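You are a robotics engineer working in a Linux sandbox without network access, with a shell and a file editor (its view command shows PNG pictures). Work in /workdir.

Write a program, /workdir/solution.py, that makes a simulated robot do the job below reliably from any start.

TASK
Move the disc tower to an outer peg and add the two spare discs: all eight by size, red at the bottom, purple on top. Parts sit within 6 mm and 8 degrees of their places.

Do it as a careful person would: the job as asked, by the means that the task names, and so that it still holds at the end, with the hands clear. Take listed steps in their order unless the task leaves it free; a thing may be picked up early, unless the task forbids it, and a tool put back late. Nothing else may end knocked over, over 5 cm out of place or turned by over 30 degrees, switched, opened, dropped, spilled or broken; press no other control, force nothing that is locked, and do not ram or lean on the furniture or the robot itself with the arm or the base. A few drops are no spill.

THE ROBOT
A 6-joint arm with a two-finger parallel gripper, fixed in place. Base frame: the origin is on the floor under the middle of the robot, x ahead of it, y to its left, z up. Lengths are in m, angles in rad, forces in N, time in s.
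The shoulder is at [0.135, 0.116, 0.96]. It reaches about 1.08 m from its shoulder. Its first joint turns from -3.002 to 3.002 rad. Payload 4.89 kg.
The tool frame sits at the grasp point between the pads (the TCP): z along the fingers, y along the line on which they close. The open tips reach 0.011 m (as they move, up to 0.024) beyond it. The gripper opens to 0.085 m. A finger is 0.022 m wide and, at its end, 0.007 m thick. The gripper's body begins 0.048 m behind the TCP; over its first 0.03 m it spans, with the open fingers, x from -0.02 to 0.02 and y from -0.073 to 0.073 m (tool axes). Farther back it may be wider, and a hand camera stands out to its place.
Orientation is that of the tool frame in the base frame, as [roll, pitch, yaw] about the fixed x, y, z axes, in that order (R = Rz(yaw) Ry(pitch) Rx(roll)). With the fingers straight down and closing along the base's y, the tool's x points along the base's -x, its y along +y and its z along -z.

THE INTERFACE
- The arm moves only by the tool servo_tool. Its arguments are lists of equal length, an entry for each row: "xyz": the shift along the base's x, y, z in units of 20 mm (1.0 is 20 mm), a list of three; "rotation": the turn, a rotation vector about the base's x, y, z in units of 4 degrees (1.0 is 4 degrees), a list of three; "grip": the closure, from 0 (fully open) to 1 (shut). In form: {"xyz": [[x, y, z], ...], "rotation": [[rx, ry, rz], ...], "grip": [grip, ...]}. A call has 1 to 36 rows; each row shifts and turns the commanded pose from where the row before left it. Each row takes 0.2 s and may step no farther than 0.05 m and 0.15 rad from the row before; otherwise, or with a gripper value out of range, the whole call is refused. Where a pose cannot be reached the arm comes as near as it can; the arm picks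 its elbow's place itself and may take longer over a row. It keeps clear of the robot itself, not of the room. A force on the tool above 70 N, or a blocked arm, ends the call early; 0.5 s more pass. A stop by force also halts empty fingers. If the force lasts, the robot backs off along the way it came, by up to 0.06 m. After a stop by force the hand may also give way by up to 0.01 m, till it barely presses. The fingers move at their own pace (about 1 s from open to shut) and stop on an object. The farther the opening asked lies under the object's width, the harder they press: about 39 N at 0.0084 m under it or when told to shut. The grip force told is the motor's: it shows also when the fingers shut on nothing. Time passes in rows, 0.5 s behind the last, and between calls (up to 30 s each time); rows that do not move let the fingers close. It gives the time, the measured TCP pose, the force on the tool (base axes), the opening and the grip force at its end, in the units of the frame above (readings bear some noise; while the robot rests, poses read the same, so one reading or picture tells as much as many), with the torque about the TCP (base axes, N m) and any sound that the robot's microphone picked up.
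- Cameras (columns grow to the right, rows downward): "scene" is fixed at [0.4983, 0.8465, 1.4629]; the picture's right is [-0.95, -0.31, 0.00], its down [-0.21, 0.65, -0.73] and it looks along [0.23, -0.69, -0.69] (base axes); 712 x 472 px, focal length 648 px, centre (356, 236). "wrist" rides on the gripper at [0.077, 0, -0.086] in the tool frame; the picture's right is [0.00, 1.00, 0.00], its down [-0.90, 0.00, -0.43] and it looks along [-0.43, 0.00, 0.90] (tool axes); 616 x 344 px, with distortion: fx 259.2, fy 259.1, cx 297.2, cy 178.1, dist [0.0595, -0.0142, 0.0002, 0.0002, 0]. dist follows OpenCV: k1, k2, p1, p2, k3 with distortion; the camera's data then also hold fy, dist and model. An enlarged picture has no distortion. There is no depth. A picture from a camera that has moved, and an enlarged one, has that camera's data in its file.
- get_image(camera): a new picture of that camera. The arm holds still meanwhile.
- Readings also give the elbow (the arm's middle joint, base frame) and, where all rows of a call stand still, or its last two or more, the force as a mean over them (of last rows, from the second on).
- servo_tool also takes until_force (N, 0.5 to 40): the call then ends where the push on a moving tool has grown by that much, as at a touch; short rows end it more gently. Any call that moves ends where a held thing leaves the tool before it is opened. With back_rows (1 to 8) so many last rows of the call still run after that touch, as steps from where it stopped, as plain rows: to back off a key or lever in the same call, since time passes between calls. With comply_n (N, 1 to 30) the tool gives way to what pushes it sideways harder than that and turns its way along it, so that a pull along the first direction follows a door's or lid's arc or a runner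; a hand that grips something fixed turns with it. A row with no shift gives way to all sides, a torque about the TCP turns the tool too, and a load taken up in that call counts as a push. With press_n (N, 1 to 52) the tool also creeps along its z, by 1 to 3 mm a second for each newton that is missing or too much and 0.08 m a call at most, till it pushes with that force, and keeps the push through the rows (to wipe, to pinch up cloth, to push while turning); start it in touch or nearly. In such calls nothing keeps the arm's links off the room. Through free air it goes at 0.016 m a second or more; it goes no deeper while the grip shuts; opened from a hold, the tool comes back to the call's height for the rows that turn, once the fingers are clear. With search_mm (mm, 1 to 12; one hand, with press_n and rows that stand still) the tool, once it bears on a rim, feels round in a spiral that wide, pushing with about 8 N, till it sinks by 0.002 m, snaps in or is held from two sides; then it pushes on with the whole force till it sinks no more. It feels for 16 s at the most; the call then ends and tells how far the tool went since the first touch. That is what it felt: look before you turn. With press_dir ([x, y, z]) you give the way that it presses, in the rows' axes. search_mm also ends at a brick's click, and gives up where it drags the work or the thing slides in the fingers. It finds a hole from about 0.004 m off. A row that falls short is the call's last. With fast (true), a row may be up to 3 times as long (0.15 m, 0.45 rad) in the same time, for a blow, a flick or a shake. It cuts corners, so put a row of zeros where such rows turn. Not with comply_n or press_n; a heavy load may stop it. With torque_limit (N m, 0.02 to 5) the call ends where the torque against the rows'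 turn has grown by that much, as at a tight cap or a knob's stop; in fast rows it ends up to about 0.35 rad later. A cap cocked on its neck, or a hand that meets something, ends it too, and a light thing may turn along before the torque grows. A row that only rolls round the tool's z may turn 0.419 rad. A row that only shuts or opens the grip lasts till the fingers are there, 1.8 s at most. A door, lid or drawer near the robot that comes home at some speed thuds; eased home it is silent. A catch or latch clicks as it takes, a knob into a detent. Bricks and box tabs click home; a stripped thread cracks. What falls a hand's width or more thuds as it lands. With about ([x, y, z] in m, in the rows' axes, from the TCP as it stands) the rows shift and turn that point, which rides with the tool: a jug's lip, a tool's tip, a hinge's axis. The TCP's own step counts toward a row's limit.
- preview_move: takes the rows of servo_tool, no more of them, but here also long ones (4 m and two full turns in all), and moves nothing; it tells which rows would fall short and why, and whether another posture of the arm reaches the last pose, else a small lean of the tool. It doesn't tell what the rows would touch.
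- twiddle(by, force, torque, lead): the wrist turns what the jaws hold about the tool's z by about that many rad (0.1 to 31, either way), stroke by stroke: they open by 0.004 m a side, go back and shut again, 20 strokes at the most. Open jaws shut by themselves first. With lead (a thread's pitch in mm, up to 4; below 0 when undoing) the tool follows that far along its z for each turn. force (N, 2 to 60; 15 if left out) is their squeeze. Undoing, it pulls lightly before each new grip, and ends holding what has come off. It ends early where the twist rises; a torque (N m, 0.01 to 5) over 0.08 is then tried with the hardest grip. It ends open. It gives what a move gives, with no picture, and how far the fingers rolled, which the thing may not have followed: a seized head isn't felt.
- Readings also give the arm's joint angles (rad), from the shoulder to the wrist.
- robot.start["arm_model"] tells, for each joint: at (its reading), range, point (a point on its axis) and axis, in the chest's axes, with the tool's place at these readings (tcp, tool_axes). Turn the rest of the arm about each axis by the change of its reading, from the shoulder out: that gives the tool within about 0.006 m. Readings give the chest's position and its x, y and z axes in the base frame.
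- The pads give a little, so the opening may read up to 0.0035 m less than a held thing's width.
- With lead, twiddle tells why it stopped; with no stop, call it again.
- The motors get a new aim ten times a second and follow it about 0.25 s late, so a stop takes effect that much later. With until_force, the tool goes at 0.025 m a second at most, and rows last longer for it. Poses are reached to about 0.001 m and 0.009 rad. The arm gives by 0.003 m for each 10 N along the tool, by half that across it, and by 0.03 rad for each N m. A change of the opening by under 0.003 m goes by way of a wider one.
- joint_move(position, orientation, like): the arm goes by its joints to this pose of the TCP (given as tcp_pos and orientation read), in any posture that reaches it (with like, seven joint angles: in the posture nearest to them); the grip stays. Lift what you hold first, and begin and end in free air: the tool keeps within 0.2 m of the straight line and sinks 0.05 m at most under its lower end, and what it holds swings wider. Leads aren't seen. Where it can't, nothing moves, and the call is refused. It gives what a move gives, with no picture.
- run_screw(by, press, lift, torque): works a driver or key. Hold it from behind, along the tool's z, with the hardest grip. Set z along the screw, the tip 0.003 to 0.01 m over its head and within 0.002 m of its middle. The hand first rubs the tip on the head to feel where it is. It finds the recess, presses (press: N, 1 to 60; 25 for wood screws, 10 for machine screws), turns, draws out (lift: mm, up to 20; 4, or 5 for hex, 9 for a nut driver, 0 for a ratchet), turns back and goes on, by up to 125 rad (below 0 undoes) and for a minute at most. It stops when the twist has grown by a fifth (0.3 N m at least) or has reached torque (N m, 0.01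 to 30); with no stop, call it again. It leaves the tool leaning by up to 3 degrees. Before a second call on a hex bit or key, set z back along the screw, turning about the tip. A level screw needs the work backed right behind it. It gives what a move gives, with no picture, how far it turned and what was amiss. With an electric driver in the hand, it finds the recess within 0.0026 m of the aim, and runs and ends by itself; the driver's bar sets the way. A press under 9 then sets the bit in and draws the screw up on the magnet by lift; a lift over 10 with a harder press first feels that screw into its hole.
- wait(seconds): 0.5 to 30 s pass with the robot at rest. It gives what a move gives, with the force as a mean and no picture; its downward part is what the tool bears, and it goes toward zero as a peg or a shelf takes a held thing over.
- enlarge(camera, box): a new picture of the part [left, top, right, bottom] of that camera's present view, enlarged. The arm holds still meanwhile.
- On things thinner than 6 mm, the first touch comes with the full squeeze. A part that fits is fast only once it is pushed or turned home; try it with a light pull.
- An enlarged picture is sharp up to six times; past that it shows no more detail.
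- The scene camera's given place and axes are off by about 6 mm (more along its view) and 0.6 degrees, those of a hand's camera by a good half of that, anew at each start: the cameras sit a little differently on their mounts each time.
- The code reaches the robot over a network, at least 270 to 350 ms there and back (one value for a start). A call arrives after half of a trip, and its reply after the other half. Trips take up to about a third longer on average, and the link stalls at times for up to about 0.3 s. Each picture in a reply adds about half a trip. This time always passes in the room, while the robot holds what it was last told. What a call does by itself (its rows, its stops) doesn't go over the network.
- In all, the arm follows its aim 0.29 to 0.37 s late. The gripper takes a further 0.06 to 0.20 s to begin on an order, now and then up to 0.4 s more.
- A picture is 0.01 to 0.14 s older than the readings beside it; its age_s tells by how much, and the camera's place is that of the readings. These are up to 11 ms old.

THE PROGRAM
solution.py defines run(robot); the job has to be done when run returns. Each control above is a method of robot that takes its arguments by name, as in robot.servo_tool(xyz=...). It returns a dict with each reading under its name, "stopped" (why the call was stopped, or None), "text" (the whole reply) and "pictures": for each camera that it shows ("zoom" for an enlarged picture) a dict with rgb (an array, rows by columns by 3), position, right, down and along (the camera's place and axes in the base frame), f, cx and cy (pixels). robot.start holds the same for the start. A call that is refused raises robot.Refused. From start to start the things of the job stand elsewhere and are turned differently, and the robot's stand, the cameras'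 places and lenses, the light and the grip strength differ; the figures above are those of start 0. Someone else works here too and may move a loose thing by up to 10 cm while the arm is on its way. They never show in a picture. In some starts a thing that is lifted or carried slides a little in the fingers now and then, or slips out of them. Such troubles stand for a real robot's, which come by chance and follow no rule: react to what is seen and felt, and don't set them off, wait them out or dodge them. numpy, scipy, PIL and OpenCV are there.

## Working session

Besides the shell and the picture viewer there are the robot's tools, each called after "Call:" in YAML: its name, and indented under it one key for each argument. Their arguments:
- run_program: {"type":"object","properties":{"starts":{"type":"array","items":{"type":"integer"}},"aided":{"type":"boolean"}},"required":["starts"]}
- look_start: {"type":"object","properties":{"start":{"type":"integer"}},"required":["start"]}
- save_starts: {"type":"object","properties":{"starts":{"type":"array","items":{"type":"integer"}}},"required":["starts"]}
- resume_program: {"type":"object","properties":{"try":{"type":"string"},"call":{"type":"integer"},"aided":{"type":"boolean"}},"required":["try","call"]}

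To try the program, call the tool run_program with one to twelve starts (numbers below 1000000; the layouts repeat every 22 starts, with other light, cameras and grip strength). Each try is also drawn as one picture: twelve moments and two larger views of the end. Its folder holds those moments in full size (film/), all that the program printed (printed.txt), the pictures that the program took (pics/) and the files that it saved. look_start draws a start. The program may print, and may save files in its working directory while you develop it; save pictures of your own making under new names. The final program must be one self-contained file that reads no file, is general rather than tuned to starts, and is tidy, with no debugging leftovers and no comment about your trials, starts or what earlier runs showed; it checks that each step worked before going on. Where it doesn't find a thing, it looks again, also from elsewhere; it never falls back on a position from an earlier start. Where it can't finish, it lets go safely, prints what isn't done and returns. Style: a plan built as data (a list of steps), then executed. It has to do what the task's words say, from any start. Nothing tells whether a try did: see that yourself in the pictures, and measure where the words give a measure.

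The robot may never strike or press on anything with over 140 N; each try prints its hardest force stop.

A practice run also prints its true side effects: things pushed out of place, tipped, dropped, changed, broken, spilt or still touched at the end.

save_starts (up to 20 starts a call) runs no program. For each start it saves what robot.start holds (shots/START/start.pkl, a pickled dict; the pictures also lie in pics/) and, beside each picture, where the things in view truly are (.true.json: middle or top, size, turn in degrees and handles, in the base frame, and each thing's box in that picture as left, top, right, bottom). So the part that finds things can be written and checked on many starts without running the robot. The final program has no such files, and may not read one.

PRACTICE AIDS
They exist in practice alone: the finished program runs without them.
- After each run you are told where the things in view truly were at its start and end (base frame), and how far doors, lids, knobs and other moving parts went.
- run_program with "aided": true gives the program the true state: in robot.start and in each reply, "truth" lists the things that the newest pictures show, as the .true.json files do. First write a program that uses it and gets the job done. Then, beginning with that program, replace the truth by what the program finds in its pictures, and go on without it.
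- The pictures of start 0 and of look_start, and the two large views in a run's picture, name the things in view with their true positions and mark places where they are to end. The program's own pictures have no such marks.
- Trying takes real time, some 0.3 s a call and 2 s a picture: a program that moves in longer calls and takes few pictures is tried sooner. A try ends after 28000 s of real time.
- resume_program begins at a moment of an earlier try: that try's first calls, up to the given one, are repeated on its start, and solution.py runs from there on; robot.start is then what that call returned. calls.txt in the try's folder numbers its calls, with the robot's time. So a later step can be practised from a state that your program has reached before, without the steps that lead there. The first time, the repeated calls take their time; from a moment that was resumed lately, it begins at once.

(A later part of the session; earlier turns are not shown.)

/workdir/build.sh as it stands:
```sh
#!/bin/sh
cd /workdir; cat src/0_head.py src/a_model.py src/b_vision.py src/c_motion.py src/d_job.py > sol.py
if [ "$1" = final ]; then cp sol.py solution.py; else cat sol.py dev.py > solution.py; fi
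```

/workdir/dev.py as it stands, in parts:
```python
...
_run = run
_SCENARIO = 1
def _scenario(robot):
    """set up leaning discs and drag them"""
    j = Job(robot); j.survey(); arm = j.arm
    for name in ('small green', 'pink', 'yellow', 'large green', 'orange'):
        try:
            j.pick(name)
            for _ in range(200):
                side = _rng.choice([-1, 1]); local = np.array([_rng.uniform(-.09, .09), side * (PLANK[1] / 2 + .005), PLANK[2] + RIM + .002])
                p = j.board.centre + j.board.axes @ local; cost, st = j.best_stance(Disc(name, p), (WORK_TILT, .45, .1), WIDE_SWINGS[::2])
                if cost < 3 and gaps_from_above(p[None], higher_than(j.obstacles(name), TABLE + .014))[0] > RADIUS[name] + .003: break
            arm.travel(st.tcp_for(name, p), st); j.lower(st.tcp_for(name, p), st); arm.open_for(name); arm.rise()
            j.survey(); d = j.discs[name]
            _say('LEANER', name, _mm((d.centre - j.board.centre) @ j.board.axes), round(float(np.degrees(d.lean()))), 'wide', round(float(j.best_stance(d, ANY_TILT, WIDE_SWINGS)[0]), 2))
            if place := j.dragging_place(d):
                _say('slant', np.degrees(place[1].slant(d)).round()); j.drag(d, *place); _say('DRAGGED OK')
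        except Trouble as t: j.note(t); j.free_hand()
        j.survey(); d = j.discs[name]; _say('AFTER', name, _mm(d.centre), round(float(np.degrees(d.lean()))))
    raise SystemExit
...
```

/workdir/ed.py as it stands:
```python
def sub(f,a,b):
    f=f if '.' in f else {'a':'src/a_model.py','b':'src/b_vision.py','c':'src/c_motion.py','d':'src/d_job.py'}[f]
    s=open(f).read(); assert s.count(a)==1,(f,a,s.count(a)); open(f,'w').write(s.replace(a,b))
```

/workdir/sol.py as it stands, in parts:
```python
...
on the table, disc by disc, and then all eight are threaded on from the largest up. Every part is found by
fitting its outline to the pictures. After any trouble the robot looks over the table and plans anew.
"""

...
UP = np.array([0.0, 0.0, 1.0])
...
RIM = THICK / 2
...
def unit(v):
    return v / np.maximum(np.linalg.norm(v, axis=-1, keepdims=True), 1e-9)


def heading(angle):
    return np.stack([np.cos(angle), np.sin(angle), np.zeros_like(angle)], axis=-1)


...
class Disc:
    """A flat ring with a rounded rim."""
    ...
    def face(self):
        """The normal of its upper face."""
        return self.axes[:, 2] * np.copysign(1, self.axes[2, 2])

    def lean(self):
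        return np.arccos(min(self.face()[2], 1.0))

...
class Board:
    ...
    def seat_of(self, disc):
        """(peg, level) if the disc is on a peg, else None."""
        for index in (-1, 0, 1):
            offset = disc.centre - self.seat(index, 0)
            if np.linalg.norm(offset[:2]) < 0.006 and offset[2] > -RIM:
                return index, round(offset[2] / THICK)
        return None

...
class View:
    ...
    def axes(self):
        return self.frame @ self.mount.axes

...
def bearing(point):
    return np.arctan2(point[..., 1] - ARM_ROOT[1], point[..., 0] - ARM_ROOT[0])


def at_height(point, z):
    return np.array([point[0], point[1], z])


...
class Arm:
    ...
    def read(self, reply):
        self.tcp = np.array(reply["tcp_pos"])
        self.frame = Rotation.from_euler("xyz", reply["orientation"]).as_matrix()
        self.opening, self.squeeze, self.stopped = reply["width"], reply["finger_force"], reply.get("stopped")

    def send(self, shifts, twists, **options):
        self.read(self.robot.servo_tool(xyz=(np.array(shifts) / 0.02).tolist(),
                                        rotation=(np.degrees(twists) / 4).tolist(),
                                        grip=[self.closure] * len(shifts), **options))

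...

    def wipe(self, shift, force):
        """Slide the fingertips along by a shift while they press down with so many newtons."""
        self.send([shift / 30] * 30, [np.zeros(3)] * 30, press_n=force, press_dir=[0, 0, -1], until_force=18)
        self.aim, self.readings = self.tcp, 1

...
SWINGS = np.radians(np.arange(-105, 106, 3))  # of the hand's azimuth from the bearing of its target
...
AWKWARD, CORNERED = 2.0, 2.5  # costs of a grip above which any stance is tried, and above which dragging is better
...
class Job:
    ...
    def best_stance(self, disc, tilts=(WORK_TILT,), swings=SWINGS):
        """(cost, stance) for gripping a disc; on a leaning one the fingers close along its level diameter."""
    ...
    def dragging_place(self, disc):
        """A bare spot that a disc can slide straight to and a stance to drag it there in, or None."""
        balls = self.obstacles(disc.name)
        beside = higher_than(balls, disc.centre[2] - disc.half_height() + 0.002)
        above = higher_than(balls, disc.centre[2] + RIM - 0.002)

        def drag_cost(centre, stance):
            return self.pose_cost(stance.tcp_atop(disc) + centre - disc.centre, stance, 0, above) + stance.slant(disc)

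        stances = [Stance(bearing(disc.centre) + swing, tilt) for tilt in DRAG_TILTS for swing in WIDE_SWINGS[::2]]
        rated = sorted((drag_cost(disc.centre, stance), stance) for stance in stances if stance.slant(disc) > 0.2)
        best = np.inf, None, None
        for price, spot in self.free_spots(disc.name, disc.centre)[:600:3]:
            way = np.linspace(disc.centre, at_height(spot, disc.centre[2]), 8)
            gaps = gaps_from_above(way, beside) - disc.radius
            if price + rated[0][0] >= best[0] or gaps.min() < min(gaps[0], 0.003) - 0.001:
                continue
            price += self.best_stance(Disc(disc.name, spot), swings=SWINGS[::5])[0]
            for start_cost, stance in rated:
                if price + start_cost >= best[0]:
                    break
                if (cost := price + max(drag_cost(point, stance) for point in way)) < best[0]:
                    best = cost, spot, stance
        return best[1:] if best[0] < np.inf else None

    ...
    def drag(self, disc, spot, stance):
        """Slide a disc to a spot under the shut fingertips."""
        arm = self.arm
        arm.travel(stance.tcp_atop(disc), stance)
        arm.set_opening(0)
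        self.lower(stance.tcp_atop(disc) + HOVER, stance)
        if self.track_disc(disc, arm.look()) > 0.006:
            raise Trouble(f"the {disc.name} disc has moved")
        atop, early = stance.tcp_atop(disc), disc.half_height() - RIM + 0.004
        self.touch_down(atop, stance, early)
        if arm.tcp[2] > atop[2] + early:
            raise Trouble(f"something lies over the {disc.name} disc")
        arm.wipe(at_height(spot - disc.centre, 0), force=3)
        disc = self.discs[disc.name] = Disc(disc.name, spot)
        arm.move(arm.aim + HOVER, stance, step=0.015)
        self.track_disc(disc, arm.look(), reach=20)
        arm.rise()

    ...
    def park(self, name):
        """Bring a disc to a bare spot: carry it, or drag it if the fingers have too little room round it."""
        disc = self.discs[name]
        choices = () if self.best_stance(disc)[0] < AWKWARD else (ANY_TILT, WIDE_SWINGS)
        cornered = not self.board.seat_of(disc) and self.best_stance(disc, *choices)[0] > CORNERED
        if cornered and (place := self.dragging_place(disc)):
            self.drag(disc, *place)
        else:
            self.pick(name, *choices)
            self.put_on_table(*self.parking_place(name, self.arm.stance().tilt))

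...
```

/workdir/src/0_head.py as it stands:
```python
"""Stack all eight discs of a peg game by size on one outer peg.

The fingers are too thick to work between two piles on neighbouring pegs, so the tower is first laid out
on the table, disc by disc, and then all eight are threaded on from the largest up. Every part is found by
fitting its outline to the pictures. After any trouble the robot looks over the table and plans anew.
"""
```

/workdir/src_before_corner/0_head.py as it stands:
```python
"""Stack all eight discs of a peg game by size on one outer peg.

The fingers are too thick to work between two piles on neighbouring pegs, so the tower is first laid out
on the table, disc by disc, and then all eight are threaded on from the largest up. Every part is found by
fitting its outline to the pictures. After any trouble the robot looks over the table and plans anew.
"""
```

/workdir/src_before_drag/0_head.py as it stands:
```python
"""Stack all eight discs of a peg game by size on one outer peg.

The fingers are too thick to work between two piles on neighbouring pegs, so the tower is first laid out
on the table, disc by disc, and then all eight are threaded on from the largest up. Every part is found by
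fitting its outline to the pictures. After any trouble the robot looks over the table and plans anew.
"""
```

```bash
cd /workdir && awk '$1>560' runs/026_start48/log.txt | grep -v -e '  find' | cut -c1-140 | grep -v '^ *[0-9.]*       [a-z]' | head -70
```

```text
 560.1    move True [0.6, -0.3, 1.2] F [0.8, 0.1, -0.7] w 0.0488 36.3 
 567.0    move False [0.4, -0.4, 12.3] F [-0.2, 0.1, 0.2] w 0.0485 37.1 stopped in row 15: the force on the tool changed by as much as was a
 567.0 TROUBLE lower the way down was not free (stopped in row 15: the force on the tool changed by as much as was asked; the commanded pose
 567.0 spot large green [632.1, 433.3] swing 30
 574.4    move True [0.0, 0.4, 0.2] F [0.5, 0.3, -0.9] w 0.0485 37.3 
 576.5    move True [0.2, -0.4, 0.3] F [0.3, 0.3, 0.0] w 0.0485 36.6 
 583.6    move True [0.2, 0.2, 2.2] F [-0.1, 0.2, 0.3] w 0.0485 36.3 
 586.4    move False [0.1, 0.0, 9.4] F [0.2, 0.5, -0.5] w 0.0485 36.4 stopped in row 9: the force on the tool changed by as much as was aske
 586.4 SET [0.1, 0.0, 3.4]
 590.1    move True [-0.5, -0.6, 0.1] F [-0.6, -0.1, 1.5] w 0.0601 0.0 
 590.1 disc large green 2.9 sup 0.98  err [-0.4, -0.5, -0.3] truetilt 0 # 152
 593.7    move True [0.7, 0.2, 0.5] F [-0.1, -0.3, 0.0] w 0.0601 0.1 
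 597.2    move True [-0.6, 0.4, 2.1] F [-0.2, -0.4, 0.1] w 0.0601 0.1 
 600.9    move True [-0.5, 0.7, 0.1] F [-0.3, 0.5, 0.6] w 0.0601 0.0 
 604.4    move True [0.2, -0.3, 0.1] F [0.3, 0.4, 0.0] w 0.0601 0.0 
 608.9    move True [-0.1, -0.3, -0.0] F [0.7, 1.0, 0.6] w 0.0601 0.0 
 612.3    move True [0.2, -0.9, -0.6] F [0.9, -0.2, -0.4] w 0.0601 0.0 
 612.3 SURVEY # 163 bmark [0.87, 0.89, 0.88, 0.78, 0.89] board [711.8, 465.9] 110.9  err [-0.2, -0.1] truetilt 0 mount [79.9, 1.1, -83.0] sp
 612.3 AFTER large green [631.9, 431.7, 787.7] 0
 644.2    move True [-1.8, -0.7, 0.3] F [1.4, -0.1, -0.5] w 0.0653 0.0 
 644.2 board 0.3 sup 0.99  err [-0.4, 0.1] truetilt 0 # 166
 644.2 share orange 0.29
 651.2    move True [-1.0, -1.0, -0.3] F [-0.3, -1.1, -0.3] w 0.0653 0.0 
 651.2 board 2.8 sup 0.79  err [1.2, 0.8] truetilt 0 # 168
 651.2 share orange 1.0
 651.2    settle [-1.0, -1.0, -0.3]
 657.1    move True [-0.8, -1.0, -1.1] F [-0.2, 0.9, -0.3] w 0.0524 36.3 
 657.1 PICKED orange tilt 45 swing -15 w -0.4 cost 0.51
 683.1    move True [-1.7, -0.1, -0.5] F [-0.1, -0.6, -0.5] w 0.052 34.6 
 689.9    move False [-1.3, -0.5, 11.5] F [-0.8, -0.7, -0.6] w 0.052 34.7 stopped in row 15: the force on the tool changed by as much as was
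 689.9 TROUBLE lower the way down was not free (stopped in row 15: the force on the tool changed by as much as was asked; the commanded pose
 689.9 spot orange [799.8, 513.9] swing 15
 693.9    move True [0.1, 0.3, 0.4] F [-0.4, 0.1, 0.4] w 0.052 34.6 
 701.6    move True [-0.9, 0.4, 0.1] F [0.3, -0.8, -0.9] w 0.052 34.9 
 708.8    move False [-1.2, -0.6, 7.3] F [-0.4, 0.0, 0.3] w 0.052 35.5 stopped in row 16: the force on the tool changed by as much as was as
 708.8 TROUBLE lower the way down was not free (stopped in row 16: the force on the tool changed by as much as was asked; the commanded pose
 708.8 spot orange [743.8, 281.9] swing 0
 715.5    move True [0.2, 0.6, 0.4] F [1.4, 0.8, -1.0] w 0.052 35.1 
 718.6    move True [0.1, -0.8, 0.4] F [0.0, 0.2, -0.6] w 0.052 35.1 
 725.8    move False [0.4, -0.3, 6.9] F [-0.7, -0.3, 0.7] w 0.0516 35.1 stopped in row 16: the force on the tool changed by as much as was a
 725.8 TROUBLE lower the way down was not free (stopped in row 16: the force on the tool changed by as much as was asked; the commanded pose
 725.8 spot orange [559.8, 481.9] swing 30
 734.3    move True [-0.8, -0.3, 0.6] F [0.3, 0.6, 0.5] w 0.051 32.5 
 737.7    move True [-0.6, -0.1, 0.2] F [-1.1, -0.1, 0.4] w 0.051 32.7 
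 744.9    move False [-0.6, 0.4, 6.9] F [0.2, 0.2, 0.4] w 0.0504 30.7 stopped in row 16: the force on the tool changed by as much as was ask
 744.9 TROUBLE lower the way down was not free (stopped in row 16: the force on the tool changed by as much as was asked; the commanded pose
 746.4    move False [-0.1, -0.1, 32.4] F [-0.5, 0.0, -0.7] w 0.0504 29.3 stopped in row 3: the force on the tool changed by as much as was 
 751.6    move True [-0.8, 0.1, 1.3] F [0.5, -0.6, -0.6] w 0.0652 0.1 
 755.1    move True [0.4, 0.1, -0.8] F [-0.1, -0.5, 0.2] w 0.0652 0.1 
 759.0    move True [0.9, -0.3, -0.5] F [-0.3, 0.6, 0.2] w 0.0652 0.1 
 762.5    move True [0.9, 0.2, -0.5] F [0.3, -0.6, 0.0] w 0.0652 0.0 
 766.8    move True [0.4, -0.2, 0.2] F [1.0, 0.8, -0.3] w 0.0652 0.1 
 770.2    move True [0.6, -0.2, -0.1] F [0.0, -0.4, -0.5] w 0.0652 0.1 
 770.2 SURVEY # 194 bmark [0.92, 0.93, 0.91, 0.81, 0.9] board [712.0, 465.7] 111.2  err [-0.0, -0.3] truetilt 0 mount [80.1, 0.0, -83.0] spo
 770.2 AFTER orange [559.8, 478.2, 787.7] 0
 770.2 cpu 301.640244406
```

```bash
cd /workdir && python - <<'E'
from ed import sub
sub('c','''    def wipe(self, shift, force):
        """Slide the fingertips along by a shift while they press down with so many newtons."""
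        self.send([shift / 30] * 30, [np.zeros(3)] * 30, press_n=force, press_dir=[0, 0, -1], until_force=18)
''','''    def wipe(self, legs, force):
        """Slide the fingertips along by two shifts in turn while they press down with so many newtons."""
        shifts = np.repeat(legs, 18, axis=0) / 18
        self.send(shifts, 0 * shifts, press_n=force, press_dir=[0, 0, -1], until_force=18)
''')
sub('d','''        arm.wipe(at_height(spot - disc.centre, 0), force=3)
''','''        way = at_height(spot - disc.centre, 0)
        start = 0.015 * unit(way)
        arm.wipe([start - max(start @ disc.face() / disc.face()[2], 0) * UP, way - start], force=3)
''')
sub('d','''            price += self.best_stance(Disc(disc.name, spot), swings=SWINGS[::5])[0]
''','''            price += self.best_stance(Disc(disc.name, spot), swings=SWINGS[::5])[0]
            price += 10 * (np.sin(disc.lean()) - unit(way[-1] - way[0]) @ disc.face())
''')
s=open('dev.py').read()
s=s.replace("PLANK[2] + RIM + .002])","PLANK[2] + RIM + .006])").replace("cost < 3 and","cost < 3 and (side * j.board.axes[:, 1] @ heading(bearing(p)) > 0 or _rng.random() < .1) and")
open('dev.py','w').write(s)
E
./build.sh
```

```text
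(no output)
```

Call:
run_program:
  starts: [48,49]
  aided: true

```text
start 48: the program ran to its end; ended at 795 s after 207 calls; force stops 0; side effects: none; picture: runs/027_start48/film.png
truly, at the start (base frame, m): wooden peg board middle [0.712, 0.466, 0.852], turned -69.0 degrees; red disc middle [0.533, 0.588, 0.788], turned 101.0 degrees; blue disc middle [0.712, 0.465, 0.8], turned -67.0 degrees; orange disc middle [0.712, 0.466, 0.815], turned -50.0 degrees; large green disc middle [0.712, 0.465, 0.831], turned -33.0 degrees; yellow disc middle [0.713, 0.465, 0.846], turned -16.0 degrees; pink disc middle [0.711, 0.466, 0.861], turned 1.0 degrees; small green disc middle [0.713, 0.466, 0.876], turned 18.0 degrees; purple disc middle [0.795, 0.34, 0.788], turned 20.0 degrees
truly, at the end (base frame, m): wooden peg board middle [0.712, 0.466, 0.852], turned -69.0 degrees; red disc middle [0.533, 0.588, 0.788], turned 101.0 degrees; blue disc middle [0.712, 0.465, 0.8], turned -67.0 degrees; orange disc middle [0.631, 0.519, 0.796], turned -3.0 degrees; yellow disc middle [0.685, 0.365, 0.788], turned 5.0 degrees; pink disc middle [0.641, 0.478, 0.788], turned -15.0 degrees; small green disc middle [0.778, 0.431, 0.794], turned 112.0 degrees; purple disc middle [0.795, 0.34, 0.788], turned 20.0 degrees; terminal cover middle [0.626, 0.721, 0.816], turned to -0.0 degrees (shut 0.0, open 85.0); mains cord middle [0.951, 0.567, 0.783]; red stop button middle [0.571, 0.816, 0.869], slid to 0.0 (shut 0.0, open 0.004); power unit middle [0.642, 0.804, 0.818], turned -45.0 degrees
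truly, parts that move: terminal cover turns from 0 (shut) to 85 (open) degrees: -0 at the start, -0 to -0 on the way, -0 at the end; red stop button slides from 0 (shut) to 4 (open) mm: 0 at the start, 0 to 0 on the way, 0 at the end
Trouble: the small green disc is not where it was expected.
Trouble: the pink disc is not where it was expected.
Trouble: the yellow disc is not where it was expected.
Trouble: the way down was not free (stopped in row 15: the force on the tool changed by as much as was asked; the commanded pose now lies on the row's line, as far along as the tool got).
Trouble: the way down was not free (stopped in row 16: the force on the tool changed by as much as was asked; the commanded pose now lies on the row's line, as far along as the tool got).
Trouble: the way down was not free (stopped in row 16: the force on the tool changed by as much as was asked; the commanded pose now lies on the row's line, as far along as the tool got).
Trouble: the way down was not free (stopped in row 16: the force on the tool changed by as much as was asked; the commanded pose now lies on the row's line, as far along as the tool got).
Trouble: the orange disc is not where it was expected.

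start 49: the program ran to its end; ended at 761 s after 221 calls; force stops 0; side effects: none; picture: runs/027_start49/film.png
truly, at the start (base frame, m): wooden peg board middle [0.596, 0.468, 0.852], turned 148.0 degrees; red disc middle [0.392, 0.555, 0.788], turned -118.0 degrees; blue disc middle [0.595, 0.468, 0.8], turned 151.0 degrees; orange disc middle [0.596, 0.467, 0.815], turned 168.0 degrees; large green disc middle [0.595, 0.468, 0.831], turned -175.0 degrees; yellow disc middle [0.595, 0.468, 0.846], turned -158.0 degrees; pink disc middle [0.596, 0.468, 0.861], turned -141.0 degrees; small green disc middle [0.595, 0.467, 0.876], turned -124.0 degrees; purple disc middle [0.78, 0.332, 0.788], turned -75.0 degrees
truly, at the end (base frame, m): wooden peg board middle [0.596, 0.468, 0.852], turned 149.0 degrees; red disc middle [0.392, 0.555, 0.788], turned -118.0 degrees; blue disc middle [0.596, 0.469, 0.8], turned 151.0 degrees; orange disc middle [0.625, 0.394, 0.796], turned 153.0 degrees; large green disc middle [0.69, 0.468, 0.796], turned 38.0 degrees; yellow disc middle [0.559, 0.551, 0.794], turned 53.0 degrees; pink disc middle [0.603, 0.53, 0.792], turned 64.0 degrees; small green disc middle [0.596, 0.565, 0.788], turned 121.0 degrees; purple disc middle [0.78, 0.332, 0.788], turned -75.0 degrees; terminal cover middle [0.59, 0.757, 0.816], turned to -0.0 degrees (shut 0.0, open 85.0); mains cord middle [0.915, 0.603, 0.783]; red stop button middle [0.535, 0.852, 0.869], slid to 0.0 (shut 0.0, open 0.004)
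truly, parts that move: terminal cover turns from 0 (shut) to 85 (open) degrees: -0 at the start, -0 to -0 on the way, -0 at the end; red stop button slides from 0 (shut) to 4 (open) mm: 0 at the start, 0 to 0 on the way, 0 at the end
Trouble: the small green disc is not where it was expected.
Trouble: the pink disc is not where it was expected.
Trouble: the yellow disc is not where it was expected.
Trouble: the large green disc is not where it was expected.
Trouble: the orange disc is not where it was expected.
```

```bash
cd /workdir && for r in 48 49; do grep -E 'LEANER|DRAG|slant|SET|WIPED|TROUBLE|AFTER| disc .* sup' runs/027_start$r/log.txt | cut -c1-130; echo; done
```

```text
  99.0 LEANER small green [-58.2, -48.5, 14.1] 47 wide inf
  99.0 DRAG small green [778.2, 428.5, 794.1] ([816.1, 465.4], [83.0, 45.0])
  99.0 slant 60.0
 140.1 disc small green 1.5 sup 0.83  err [-0.7, 0.8, -1.0] truetilt 48 # 36
 147.8 SET [1.1, -0.3, 2.9]
 156.1 WIPED [828.2, 460.1, 804.7] [-2.2, -2.0, 4.0] None 
 158.4 TROUBLE track_disc the small green disc is not where it was expected # 41 sup 0.0
 181.7 AFTER small green [777.5, 430.3, 794.4] 46
 257.6 LEANER pink [43.7, 50.2, 14.1] 35 wide 1.74
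 257.6 DRAG pink [649.3, 488.4, 794.1] ([567.9, 497.6], [-45.0, 29.0])
 257.6 slant 14.0
 299.5 disc pink 0.5 sup 1.0  err [-0.9, 0.4, 0.6] truetilt 36 # 77
 307.6 SET [0.6, -0.8, 0.5]
 315.9 WIPED [550.4, 488.8, 806.3] [2.9, 0.3, 2.7] None 
 318.2 TROUBLE track_disc the pink disc is not where it was expected # 82 sup 0.0
 340.5 AFTER pink [649.0, 488.8, 793.9] 34
 417.4 LEANER yellow [-85.2, 51.2, 14.5] 33 wide 0.81
 417.4 DRAG yellow [694.8, 367.6, 794.5] ([639.9, 361.5], [-29.0, 0.0])
 417.4 slant 33.0
 450.7 disc yellow 1.1 sup 1.0  err [-0.1, 0.1, -1.5] truetilt 31 # 119
 458.4 SET [-0.7, 0.3, 2.3]
 466.7 WIPED [628.4, 353.9, 803.8] [0.9, -0.2, 3.3] None 
 469.0 TROUBLE track_disc the yellow disc is not where it was expected # 124 sup 0.0
 490.9 AFTER yellow [684.3, 365.2, 787.7] 0
 559.1 TROUBLE lower the way down was not free (stopped in row 15: the force on the tool changed by as much as was asked; the comm
 577.1 TROUBLE lower the way down was not free (stopped in row 16: the force on the tool changed by as much as was asked; the comm
 594.0 TROUBLE lower the way down was not free (stopped in row 16: the force on the tool changed by as much as was asked; the comm
 611.9 TROUBLE lower the way down was not free (stopped in row 16: the force on the tool changed by as much as was asked; the comm
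 637.5 AFTER large green [761.2, 262.7, 787.7] 0
 721.0 LEANER orange [73.6, 41.3, 19.7] 0 wide 0.25
 721.0 DRAG orange [647.0, 519.3, 799.7] ([520.1, 505.5], [11.0, 29.0])
 721.0 slant 29.0
 753.7 disc orange 0.5 sup 0.98  err [0.4, 0.7, -0.3] truetilt 1 # 191
 760.3 SET [0.7, -0.5, -0.2]
 769.5 WIPED [521.9, 503.8, 806.1] [3.4, 0.6, 6.8] None 
 771.7 TROUBLE track_disc the orange disc is not where it was expected # 196 sup 0.01
 793.8 AFTER orange [630.2, 518.7, 796.1] 26

  93.1 LEANER small green [64.0, -49.0, 13.7] 40 wide 5.25
  93.1 DRAG small green [566.9, 542.8, 793.7] ([619.4, 595.5], [27.0, 0.0])
  93.1 slant 40.0
 132.5 disc small green 1.1 sup 1.0  err [0.6, 0.3, -0.9] truetilt 44 # 37
 139.5 SET [-0.1, 0.6, 2.6]
 147.6 WIPED [630.0, 605.9, 803.9] [-0.9, -1.4, 3.7] None 
 149.8 TROUBLE track_disc the small green disc is not where it was expected # 42 sup 0.08
 171.3 AFTER small green [595.7, 563.6, 787.7] 0
 248.0 LEANER pink [29.9, -53.7, 12.7] 30 wide 3.74
 248.0 DRAG pink [598.4, 529.0, 792.7] ([667.6, 571.5], [-133.0, 0.0])
 248.0 slant 30.0
 281.0 disc pink 1.4 sup 1.0  err [-0.2, -0.6, 0.8] truetilt 30 # 80
 288.9 SET [0.3, -0.8, -0.8]
 297.0 WIPED [676.4, 584.4, 804.0] [-0.3, -0.8, 2.2] None 
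 299.3 TROUBLE track_disc the pink disc is not where it was expected # 85 sup 0.0
 322.9 AFTER pink [602.7, 529.6, 792.1] 21
 398.2 LEANER yellow [69.7, -47.6, 15.9] 40 wide inf
 398.2 DRAG yellow [560.9, 544.7, 795.9] ([563.2, 619.7], [43.0, 0.0])
 398.2 slant 40.0
 437.4 disc yellow 0.7 sup 1.0  err [0.4, 0.8, -0.5] truetilt 39 # 123
 445.6 SET [-0.1, 1.6, -0.2]
 453.7 WIPED [572.1, 632.4, 803.8] [-0.7, -2.8, 4.1] None 
 455.9 TROUBLE track_disc the yellow disc is not where it was expected # 128 sup 0.0
 477.2 AFTER yellow [558.4, 551.9, 794.3] 30
 550.0 LEANER large green [-76.6, -49.7, 15.4] 30 wide 3.88
 550.0 DRAG large green [686.3, 469.5, 795.4] ([731.0, 547.6], [43.0, 0.0])
 550.0 slant 30.0
 580.2 disc large green 0.7 sup 1.0  err [0.1, 0.3, 0.1] truetilt 30 # 164
 588.2 SET [1.6, -0.9, 1.0]
 596.3 WIPED [742.2, 557.1, 804.0] [0.1, 0.8, 0.5] None 
 598.5 TROUBLE track_disc the large green disc is not where it was expected # 169 sup 0.0
 620.0 AFTER large green [688.9, 467.1, 795.9] 32
 690.4 LEANER orange [-60.2, 46.9, 16.8] 30 wide 0.65
 690.4 DRAG orange [622.1, 395.6, 796.8] ([675.6, 331.2], [-5.0, 29.0])
 690.4 slant 13.0
 721.0 disc orange 1.0 sup 0.98  err [-0.7, -0.7, 0.3] truetilt 30 # 205
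 729.3 SET [-0.2, -0.6, -0.8]
 737.4 WIPED [667.1, 316.8, 806.3] [-1.4, 1.0, 3.2] None 
 739.6 TROUBLE track_disc the orange disc is not where it was expected # 210 sup 0.0
 760.6 AFTER orange [625.2, 394.0, 796.3] 28
```

```bash
cd /workdir && python - <<'E'
from ed import sub
sub('d','''        way = at_height(spot - disc.centre, 0)
        start = 0.015 * unit(way)
        arm.wipe([start - max(start @ disc.face() / disc.face()[2], 0) * UP, way - start], force=3)
''','''        way = at_height(spot - disc.centre, 0)
        first = 0.015 * unit(way)
        fall = np.clip(first @ disc.face() / disc.face()[2], 0, early)  # down the slope of a leaning disc
        arm.wipe([first - fall * UP, way - first], force=3)
''')
sub('d','''            price += self.best_stance(Disc(disc.name, spot), swings=SWINGS[::5])[0]
            price += 10 * (np.sin(disc.lean()) - unit(way[-1] - way[0]) @ disc.face())
''','''            not_downhill = np.sin(disc.lean()) - unit(way[-1] - way[0]) @ disc.face()
            price += 10 * not_downhill + self.best_stance(Disc(disc.name, spot), swings=SWINGS[::5])[0]
''')
sub('d','''        cornered = not self.board.seat_of(disc) and self.best_stance(disc, *choices)[0] > CORNERED
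        if cornered and (place := self.dragging_place(disc)):
''','''        cornered = self.best_stance(disc, *choices)[0] > CORNERED + 8 * disc.lean()  # a leaning disc drags badly
        if cornered and not self.board.seat_of(disc) and (place := self.dragging_place(disc)):
''')
sub('src/0_head.py','''fitting its outline to the pictures. After any trouble the robot looks over the table and plans anew.
''','''fitting its outline to the pictures. After any trouble the robot looks over the table and plans anew; a
disc that lies where the fingers can't go round it is first dragged into the open.
''')
sub('dev.py','_SCENARIO = 1','_SCENARIO = 0')
E
./build.sh; awk 'length>120' sol.py; python -m pyflakes sol.py 2>&1 | head; python - <<'E'
import re
s=open('/workdir/sol.py').read()
for n in set(re.findall(r'def (\w+)',s))|set(re.findall(r'^([A-Z_]+)\b',s,re.M)):
    if len(re.findall(r'\b'+n+r'\b',s))<2: print('unused',n)
E
```

```text
python3.13: No module named pyflakes
unused run
```

Call:
run_program:
  starts: [200,201,202,203,204,205,206,207,208,209,210,211]

```text
start 200: the program ran to its end; ended at 623 s after 254 calls; force stops 0; side effects: none; picture: runs/028_start200/film.png
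truly, at the start (base frame, m): wooden peg board middle [0.726, 0.335, 0.852], turned -142.0 degrees; red disc middle [0.551, 0.391, 0.788], turned -73.0 degrees; blue disc middle [0.725, 0.335, 0.8], turned -140.0 degrees; orange disc middle [0.726, 0.334, 0.815], turned -123.0 degrees; large green disc middle [0.725, 0.335, 0.831], turned -106.0 degrees; yellow disc middle [0.726, 0.334, 0.846], turned -89.0 degrees; pink disc middle [0.726, 0.335, 0.861], turned -72.0 degrees; small green disc middle [0.726, 0.334, 0.876], turned -55.0 degrees; purple disc middle [0.748, 0.219, 0.788], turned -123.0 degrees
truly, at the end (base frame, m): wooden peg board middle [0.726, 0.335, 0.852], turned -142.0 degrees; red disc middle [0.673, 0.293, 0.8], turned -84.0 degrees; blue disc middle [0.673, 0.293, 0.815], turned -63.0 degrees; orange disc middle [0.673, 0.293, 0.831], turned -38.0 degrees; large green disc middle [0.674, 0.293, 0.846], turned 2.0 degrees; yellow disc middle [0.674, 0.293, 0.861], turned -10.0 degrees; pink disc middle [0.673, 0.292, 0.876], turned 5.0 degrees; small green disc middle [0.674, 0.292, 0.892], turned 21.0 degrees; purple disc middle [0.673, 0.292, 0.907], turned -133.0 degrees; mains cord middle [0.915, 0.532, 0.783]
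truly, parts that move: terminal cover turns from 0 (shut) to 85 (open) degrees: -0 at the start, -0 to -0 on the way, -0 at the end; red stop button slides from 0 (shut) to 4 (open) mm: 0 at the start, 0 to 0 on the way, 0 at the end
Done: all eight discs are on an outer peg, by size.

start 201: the program ran to its end; ended at 624 s after 265 calls; force stops 0; side effects: none; picture: runs/028_start201/film.png
truly, at the start (base frame, m): wooden peg board middle [0.697, 0.508, 0.852], turned -48.0 degrees; red disc middle [0.508, 0.563, 0.788], turned -20.0 degrees; blue disc middle [0.697, 0.508, 0.8], turned -46.0 degrees; orange disc middle [0.697, 0.509, 0.815], turned -29.0 degrees; large green disc middle [0.697, 0.508, 0.831], turned -12.0 degrees; yellow disc middle [0.698, 0.508, 0.846], turned 5.0 degrees; pink disc middle [0.697, 0.508, 0.861], turned 22.0 degrees; small green disc middle [0.698, 0.508, 0.876], turned 39.0 degrees; purple disc middle [0.794, 0.409, 0.788], turned 93.0 degrees
truly, at the end (base frame, m): wooden peg board middle [0.698, 0.508, 0.852], turned -48.0 degrees; red disc middle [0.653, 0.559, 0.8], turned -47.0 degrees; blue disc middle [0.653, 0.559, 0.815], turned -38.0 degrees; orange disc middle [0.653, 0.559, 0.831], turned -36.0 degrees; large green disc middle [0.653, 0.558, 0.846], turned -13.0 degrees; yellow disc middle [0.653, 0.559, 0.861], turned 3.0 degrees; pink disc middle [0.652, 0.558, 0.876], turned 23.0 degrees; small green disc middle [0.651, 0.558, 0.892], turned 44.0 degrees; purple disc middle [0.652, 0.557, 0.907], turned 41.0 degrees; terminal cover middle [0.626, 0.792, 0.816], turned to -0.0 degrees (shut 0.0, open 85.0); mains cord middle [0.951, 0.638, 0.783]
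truly, parts that move: terminal cover turns from 0 (shut) to 85 (open) degrees: -0 at the start, -0 to -0 on the way, -0 at the end; red stop button slides from 0 (shut) to 4 (open) mm: 0 at the start, 0 to 0 on the way, 0 at the end
Done: all eight discs are on an outer peg, by size.

start 202: the program ran to its end; ended at 624 s after 259 calls; force stops 0; side effects: none; picture: runs/028_start202/film.png
truly, at the start (base frame, m): wooden peg board middle [0.712, 0.466, 0.852], turned -69.0 degrees; red disc middle [0.533, 0.588, 0.788], turned 101.0 degrees; blue disc middle [0.712, 0.465, 0.8], turned -67.0 degrees; orange disc middle [0.712, 0.466, 0.815], turned -50.0 degrees; large green disc middle [0.712, 0.465, 0.831], turned -33.0 degrees; yellow disc middle [0.713, 0.465, 0.846], turned -16.0 degrees; pink disc middle [0.711, 0.466, 0.861], turned 1.0 degrees; small green disc middle [0.713, 0.466, 0.876], turned 18.0 degrees; purple disc middle [0.795, 0.34, 0.788], turned 20.0 degrees
truly, at the end (base frame, m): wooden peg board middle [0.712, 0.466, 0.852], turned -69.0 degrees; red disc middle [0.735, 0.401, 0.8], turned 85.0 degrees; blue disc middle [0.735, 0.401, 0.815], turned -56.0 degrees; orange disc middle [0.735, 0.401, 0.831], turned -42.0 degrees; large green disc middle [0.735, 0.401, 0.846], turned -19.0 degrees; yellow disc middle [0.734, 0.401, 0.861], turned -6.0 degrees; pink disc middle [0.735, 0.401, 0.876], turned 14.0 degrees; small green disc middle [0.735, 0.401, 0.892], turned 14.0 degrees; purple disc middle [0.735, 0.401, 0.907], turned -12.0 degrees; terminal cover middle [0.626, 0.721, 0.816], turned to -0.0 degrees (shut 0.0, open 85.0); mains cord middle [0.951, 0.567, 0.783]; power unit middle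 [0.642, 0.804, 0.818], turned -45.0 degrees
truly, parts that move: terminal cover turns from 0 (shut) to 85 (open) degrees: -0 at the start, -0 to -0 on the way, -0 at the end; red stop button slides from 0 (shut) to 4 (open) mm: 0 at the start, 0 to 0 on the way, 0 at the end
Done: all eight discs are on an outer peg, by size.

start 203: the program ran to its end; ended at 649 s after 271 calls; force stops 0; side effects: none; picture: runs/028_start203/film.png
truly, at the start (base frame, m): wooden peg board middle [0.596, 0.467, 0.852], turned 148.0 degrees; red disc middle [0.392, 0.555, 0.788], turned -118.0 degrees; blue disc middle [0.596, 0.468, 0.8], turned 150.0 degrees; orange disc middle [0.596, 0.467, 0.815], turned 167.0 degrees; large green disc middle [0.596, 0.468, 0.831], turned -176.0 degrees; yellow disc middle [0.595, 0.467, 0.846], turned -159.0 degrees; pink disc middle [0.596, 0.468, 0.861], turned -142.0 degrees; small green disc middle [0.595, 0.467, 0.876], turned -125.0 degrees; purple disc middle [0.78, 0.331, 0.788], turned -75.0 degrees; terminal cover middle [0.591, 0.756, 0.816], turned to -0.0 degrees (shut 0.0, open 85.0)
truly, at the end (base frame, m): wooden peg board middle [0.596, 0.468, 0.852], turned 148.0 degrees; red disc middle [0.537, 0.503, 0.8], turned -136.0 degrees; blue disc middle [0.537, 0.503, 0.815], turned 139.0 degrees; orange disc middle [0.537, 0.504, 0.831], turned 152.0 degrees; large green disc middle [0.538, 0.504, 0.846], turned 173.0 degrees; yellow disc middle [0.538, 0.505, 0.861], turned -177.0 degrees; pink disc middle [0.538, 0.504, 0.876], turned -153.0 degrees; small green disc middle [0.538, 0.503, 0.892], turned -125.0 degrees; purple disc middle [0.537, 0.504, 0.907], turned -56.0 degrees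; terminal cover middle [0.591, 0.756, 0.816], turned to -0.0 degrees (shut 0.0, open 85.0); mains cord middle [0.915, 0.603, 0.783]; red stop button middle [0.535, 0.851, 0.869], slid to 0.0 (shut 0.0, open 0.004)
truly, parts that move: terminal cover turns from 0 (shut) to 85 (open) degrees: -0 at the start, -0 to -0 on the way, -0 at the end; red stop button slides from 0 (shut) to 4 (open) mm: 0 at the start, 0 to 0 on the way, 0 at the end
Done: all eight discs are on an outer peg, by size.

start 204: the program ran to its end; ended at 690 s after 279 calls; force stops 0; side effects: none; picture: runs/028_start204/film.png
truly, at the start (base frame, m): wooden peg board middle [0.783, 0.455, 0.852], turned -50.0 degrees; red disc middle [0.656, 0.568, 0.788], turned 111.0 degrees; blue disc middle [0.783, 0.454, 0.8], turned -48.0 degrees; orange disc middle [0.784, 0.455, 0.815], turned -31.0 degrees; large green disc middle [0.783, 0.454, 0.831], turned -14.0 degrees; yellow disc middle [0.784, 0.455, 0.846], turned 3.0 degrees; pink disc middle [0.783, 0.455, 0.861], turned 20.0 degrees; small green disc middle [0.784, 0.455, 0.876], turned 37.0 degrees; purple disc middle [0.758, 0.348, 0.788], turned 76.0 degrees
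truly, at the end (base frame, m): wooden peg board middle [0.786, 0.459, 0.852], turned -51.0 degrees; red disc middle [0.743, 0.512, 0.8], turned 92.0 degrees; blue disc middle [0.744, 0.512, 0.815], turned -48.0 degrees; orange disc middle [0.744, 0.511, 0.831], turned -31.0 degrees; large green disc middle [0.744, 0.513, 0.846], turned -8.0 degrees; yellow disc middle [0.744, 0.513, 0.861], turned -8.0 degrees; pink disc middle [0.744, 0.513, 0.876], turned 22.0 degrees; small green disc middle [0.745, 0.512, 0.892], turned 37.0 degrees; purple disc middle [0.744, 0.512, 0.907], turned 85.0 degrees; terminal cover middle [0.732, 0.756, 0.816], turned to -0.0 degrees (shut 0.0, open 85.0); mains cord middle [1.057, 0.603, 0.783]
truly, parts that move: terminal cover turns from 0 (shut) to 85 (open) degrees: -0 at the start, -0 to -0 on the way, -0 at the end; red stop button slides from 0 (shut) to 4 (open) mm: 0 at the start, 0 to 0 on the way, 0 at the end
Trouble: the large green disc is not in its place between the fingers.
Done: all eight discs are on an outer peg, by size.

start 205: the program ran to its end; ended at 635 s after 266 calls; force stops 0; side effects: none; picture: runs/028_start205/film.png
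truly, at the start (base frame, m): wooden peg board middle [0.807, 0.324, 0.852], turned -125.0 degrees; red disc middle [0.606, 0.458, 0.788], turned 123.0 degrees; blue disc middle [0.807, 0.324, 0.8], turned -123.0 degrees; orange disc middle [0.808, 0.324, 0.815], turned -106.0 degrees; large green disc middle [0.807, 0.324, 0.831], turned -89.0 degrees; yellow disc middle [0.807, 0.324, 0.846], turned -72.0 degrees; pink disc middle [0.807, 0.325, 0.861], turned -55.0 degrees; small green disc middle [0.808, 0.324, 0.876], turned -38.0 degrees; purple disc middle [0.731, 0.183, 0.788], turned 129.0 degrees
truly, at the end (base frame, m): wooden peg board middle [0.808, 0.324, 0.852], turned -125.0 degrees; red disc middle [0.769, 0.268, 0.8], turned 97.0 degrees; blue disc middle [0.77, 0.269, 0.815], turned -68.0 degrees; orange disc middle [0.77, 0.27, 0.831], turned -53.0 degrees; large green disc middle [0.77, 0.269, 0.846], turned -34.0 degrees; yellow disc middle [0.77, 0.269, 0.861], turned -26.0 degrees; pink disc middle [0.77, 0.268, 0.876], turned 2.0 degrees; small green disc middle [0.768, 0.268, 0.892], turned 13.0 degrees; purple disc middle [0.768, 0.269, 0.907], turned 135.0 degrees; mains cord middle [1.021, 0.497, 0.783]; terminal cover middle [0.697, 0.65, 0.816], turned to -0.0 degrees (shut 0.0, open 85.0)
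truly, parts that move: terminal cover turns from 0 (shut) to 85 (open) degrees: -0 at the start, -0 to -0 on the way, -0 at the end; red stop button slides from 0 (shut) to 4 (open) mm: 0 at the start, 0 to 0 on the way, 0 at the end
Done: all eight discs are on an outer peg, by size.

start 206: the program ran to its end; ended at 599 s after 254 calls; force stops 0; side effects: none; picture: runs/028_start206/film.png
truly, at the start (base frame, m): wooden peg board middle [0.765, 0.511, 0.852], turned -70.0 degrees; red disc middle [0.556, 0.589, 0.788], turned 63.0 degrees; blue disc middle [0.765, 0.51, 0.8], turned -67.0 degrees; orange disc middle [0.766, 0.511, 0.815], turned -50.0 degrees; large green disc middle [0.765, 0.51, 0.831], turned -33.0 degrees; yellow disc middle [0.766, 0.51, 0.846], turned -16.0 degrees; pink disc middle [0.765, 0.511, 0.861], turned 1.0 degrees; small green disc middle [0.766, 0.511, 0.876], turned 18.0 degrees; purple disc middle [0.833, 0.328, 0.788], turned 78.0 degrees
truly, at the end (base frame, m): wooden peg board middle [0.766, 0.511, 0.852], turned -70.0 degrees; red disc middle [0.789, 0.446, 0.8], turned 51.0 degrees; blue disc middle [0.789, 0.446, 0.815], turned -60.0 degrees; orange disc middle [0.789, 0.447, 0.831], turned -42.0 degrees; large green disc middle [0.789, 0.447, 0.846], turned -23.0 degrees; yellow disc middle [0.789, 0.448, 0.861], turned -6.0 degrees; pink disc middle [0.789, 0.447, 0.876], turned 12.0 degrees; small green disc middle [0.788, 0.446, 0.892], turned 27.0 degrees; purple disc middle [0.789, 0.446, 0.907], turned 87.0 degrees; mains cord middle [0.986, 0.603, 0.783]; terminal cover middle [0.661, 0.757, 0.816], turned to -0.0 degrees (shut 0.0, open 85.0); power unit middle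 [0.677, 0.839, 0.818], turned -45.0 degrees
truly, parts that move: terminal cover turns from 0 (shut) to 85 (open) degrees: -0 at the start, -0 to -0 on the way, -0 at the end; red stop button slides from 0 (shut) to 4 (open) mm: 0 at the start, 0 to 0 on the way, 0 at the end
Done: all eight discs are on an outer peg, by size.

start 207: the program ran to its end; ended at 630 s after 254 calls; force stops 0; side effects: none; picture: runs/028_start207/film.png
truly, at the start (base frame, m): wooden peg board middle [0.759, 0.482, 0.852], turned -167.0 degrees; red disc middle [0.582, 0.634, 0.788], turned -110.0 degrees; blue disc middle [0.759, 0.482, 0.8], turned -165.0 degrees; orange disc middle [0.76, 0.481, 0.815], turned -148.0 degrees; large green disc middle [0.759, 0.482, 0.831], turned -131.0 degrees; yellow disc middle [0.759, 0.481, 0.846], turned -114.0 degrees; pink disc middle [0.759, 0.482, 0.861], turned -97.0 degrees; small green disc middle [0.759, 0.481, 0.876], turned -80.0 degrees; purple disc middle [0.918, 0.397, 0.788], turned 161.0 degrees
truly, at the end (base frame, m): wooden peg board middle [0.758, 0.481, 0.852], turned -168.0 degrees; red disc middle [0.69, 0.467, 0.8], turned -125.0 degrees; blue disc middle [0.69, 0.466, 0.815], turned 119.0 degrees; orange disc middle [0.69, 0.467, 0.831], turned 144.0 degrees; large green disc middle [0.691, 0.467, 0.846], turned 163.0 degrees; yellow disc middle [0.691, 0.467, 0.861], turned 174.0 degrees; pink disc middle [0.69, 0.466, 0.876], turned -164.0 degrees; small green disc middle [0.69, 0.466, 0.892], turned -144.0 degrees; purple disc middle [0.69, 0.466, 0.907], turned 172.0 degrees; terminal cover middle [0.732, 0.757, 0.816], turned to -0.0 degrees (shut 0.0, open 85.0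); mains cord middle [1.056, 0.603, 0.783]
truly, parts that move: terminal cover turns from 0 (shut) to 85 (open) degrees: -0 at the start, -0 to -0 on the way, -0 at the end; red stop button slides from 0 (shut) to 4 (open) mm: 0 at the start, 0 to 0 on the way, 0 at the end
Done: all eight discs are on an outer peg, by size.

start 208: the program ran to its end; ended at 612 s after 255 calls; force stops 0; side effects: none; picture: runs/028_start208/film.png
truly, at the start (base frame, m): wooden peg board middle [0.768, 0.498, 0.852], turned 154.0 degrees; red disc middle [0.587, 0.657, 0.788], turned 143.0 degrees; blue disc middle [0.768, 0.499, 0.8], turned 156.0 degrees; orange disc middle [0.768, 0.498, 0.815], turned 173.0 degrees; large green disc middle [0.768, 0.499, 0.831], turned -170.0 degrees; yellow disc middle [0.768, 0.498, 0.846], turned -153.0 degrees; pink disc middle [0.769, 0.499, 0.861], turned -136.0 degrees; small green disc middle [0.768, 0.498, 0.876], turned -119.0 degrees; purple disc middle [0.719, 0.371, 0.788], turned 56.0 degrees
truly, at the end (base frame, m): wooden peg board middle [0.768, 0.498, 0.852], turned 154.0 degrees; red disc middle [0.708, 0.529, 0.8], turned 131.0 degrees; blue disc middle [0.707, 0.528, 0.815], turned 130.0 degrees; orange disc middle [0.707, 0.528, 0.831], turned 143.0 degrees; large green disc middle [0.707, 0.529, 0.846], turned 164.0 degrees; yellow disc middle [0.707, 0.528, 0.861], turned 177.0 degrees; pink disc middle [0.707, 0.528, 0.876], turned -150.0 degrees; small green disc middle [0.706, 0.528, 0.892], turned -142.0 degrees; purple disc middle [0.707, 0.528, 0.907], turned 66.0 degrees; mains cord middle [0.986, 0.673, 0.783]; terminal cover middle [0.662, 0.827, 0.816], turned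 to -0.0 degrees (shut 0.0, open 85.0)
truly, parts that move: terminal cover turns from 0 (shut) to 85 (open) degrees: -0 at the start, -0 to -0 on the way, -0 at the end; red stop button slides from 0 (shut) to 4 (open) mm: 0 at the start, 0 to 0 on the way, 0 at the end
Done: all eight discs are on an outer peg, by size.

start 209: the program ran to its end; ended at 636 s after 266 calls; force stops 0; side effects: none; picture: runs/028_start209/film.png
truly, at the start (base frame, m): wooden peg board middle [0.682, 0.426, 0.852], turned -39.0 degrees; red disc middle [0.553, 0.561, 0.788], turned 142.0 degrees; blue disc middle [0.682, 0.425, 0.8], turned -36.0 degrees; orange disc middle [0.682, 0.426, 0.815], turned -19.0 degrees; large green disc middle [0.682, 0.425, 0.831], turned -2.0 degrees; yellow disc middle [0.682, 0.426, 0.846], turned 15.0 degrees; pink disc middle [0.681, 0.426, 0.861], turned 32.0 degrees; small green disc middle [0.682, 0.426, 0.876], turned 49.0 degrees; purple disc middle [0.824, 0.265, 0.788], turned 134.0 degrees
truly, at the end (base frame, m): wooden peg board middle [0.683, 0.426, 0.852], turned -38.0 degrees; red disc middle [0.629, 0.468, 0.8], turned 126.0 degrees; blue disc middle [0.628, 0.469, 0.815], turned -45.0 degrees; orange disc middle [0.63, 0.469, 0.831], turned -33.0 degrees; large green disc middle [0.63, 0.468, 0.846], turned -15.0 degrees; yellow disc middle [0.629, 0.469, 0.861], turned 2.0 degrees; pink disc middle [0.629, 0.47, 0.876], turned 22.0 degrees; small green disc middle [0.628, 0.468, 0.892], turned 39.0 degrees; purple disc middle [0.628, 0.469, 0.907], turned 154.0 degrees; terminal cover middle [0.662, 0.686, 0.816], turned to -0.0 degrees (shut 0.0, open 85.0); mains cord middle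 [0.986, 0.532, 0.783]; red stop button middle [0.606, 0.781, 0.869], slid to 0.0 (shut 0.0, open 0.004); power unit middle [0.678, 0.768, 0.818], turned -45.0 degrees
truly, parts that move: terminal cover turns from 0 (shut) to 85 (open) degrees: -0 at the start, -0 to -0 on the way, -0 at the end; red stop button slides from 0 (shut) to 4 (open) mm: 0 at the start, 0 to 0 on the way, 0 at the end
Done: all eight discs are on an outer peg, by size.

start 210: the program ran to its end; ended at 705 s after 284 calls; force stops 0; side effects: none; picture: runs/028_start210/film.png
truly, at the start (base frame, m): wooden peg board middle [0.713, 0.373, 0.852], turned 157.0 degrees; red disc middle [0.517, 0.436, 0.788], turned -155.0 degrees; blue disc middle [0.713, 0.373, 0.8], turned 159.0 degrees; orange disc middle [0.713, 0.372, 0.815], turned 176.0 degrees; large green disc middle [0.713, 0.373, 0.831], turned -167.0 degrees; yellow disc middle [0.712, 0.373, 0.846], turned -150.0 degrees; pink disc middle [0.713, 0.373, 0.861], turned -133.0 degrees; small green disc middle [0.712, 0.373, 0.876], turned -116.0 degrees; purple disc middle [0.744, 0.195, 0.788], turned -83.0 degrees
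truly, at the end (base frame, m): wooden peg board middle [0.712, 0.374, 0.852], turned 158.0 degrees; red disc middle [0.648, 0.399, 0.8], turned -163.0 degrees; blue disc middle [0.648, 0.4, 0.815], turned 141.0 degrees; orange disc middle [0.649, 0.399, 0.831], turned 142.0 degrees; large green disc middle [0.648, 0.4, 0.846], turned 163.0 degrees; yellow disc middle [0.649, 0.399, 0.861], turned 175.0 degrees; pink disc middle [0.649, 0.4, 0.876], turned -162.0 degrees; small green disc middle [0.648, 0.399, 0.892], turned 170.0 degrees; purple disc middle [0.648, 0.398, 0.907], turned -65.0 degrees; terminal cover middle [0.661, 0.615, 0.816], turned to -0.0 degrees (shut 0.0, open 85.0); mains cord middle [0.986, 0.462, 0.783]; power unit middle [0.678, 0.698, 0.818], turned -45.0 degrees
truly, parts that move: terminal cover turns from 0 (shut) to 85 (open) degrees: -0 at the start, -0 to -0 on the way, -0 at the end; red stop button slides from 0 (shut) to 4 (open) mm: 0 at the start, 0 to 0 on the way, 0 at the end
Trouble: the small green disc is not in its place between the fingers.
Done: all eight discs are on an outer peg, by size.

start 211: the program ran to its end; ended at 660 s after 255 calls; force stops 0; side effects: none; picture: runs/028_start211/film.png
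truly, at the start (base frame, m): wooden peg board middle [0.738, 0.499, 0.852], turned -148.0 degrees; red disc middle [0.526, 0.507, 0.788], turned -135.0 degrees; blue disc middle [0.737, 0.499, 0.8], turned -145.0 degrees; orange disc middle [0.739, 0.498, 0.815], turned -128.0 degrees; large green disc middle [0.738, 0.499, 0.831], turned -111.0 degrees; yellow disc middle [0.738, 0.498, 0.846], turned -94.0 degrees; pink disc middle [0.738, 0.499, 0.861], turned -77.0 degrees; small green disc middle [0.738, 0.498, 0.876], turned -60.0 degrees; purple disc middle [0.859, 0.427, 0.788], turned -101.0 degrees
truly, at the end (base frame, m): wooden peg board middle [0.737, 0.498, 0.852], turned -148.0 degrees; red disc middle [0.678, 0.461, 0.8], turned -4.0 degrees; blue disc middle [0.678, 0.463, 0.815], turned -161.0 degrees; orange disc middle [0.678, 0.463, 0.831], turned -149.0 degrees; large green disc middle [0.678, 0.464, 0.846], turned -139.0 degrees; yellow disc middle [0.678, 0.464, 0.861], turned -179.0 degrees; pink disc middle [0.678, 0.463, 0.876], turned -155.0 degrees; small green disc middle [0.678, 0.463, 0.892], turned -138.0 degrees; purple disc middle [0.678, 0.463, 0.907], turned -93.0 degrees; terminal cover middle [0.697, 0.721, 0.816], turned to -0.0 degrees (shut 0.0, open 85.0); red stop button middle [0.641, 0.816, 0.869], slid to 0.0 (shut 0.0, open 0.004); mains cord middle [1.021, 0.567, 0.783]; power unit middle [0.713, 0.804, 0.818], turned -45.0 degrees; black capacitor middle [0.726, 0.879, 0.863], turned -45.0 degrees
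truly, parts that move: terminal cover turns from 0 (shut) to 85 (open) degrees: -0 at the start, -0 to -0 on the way, -0 at the end; red stop button slides from 0 (shut) to 4 (open) mm: 0 at the start, 0 to 0 on the way, 0 at the end
Done: all eight discs are on an outer peg, by size.
```

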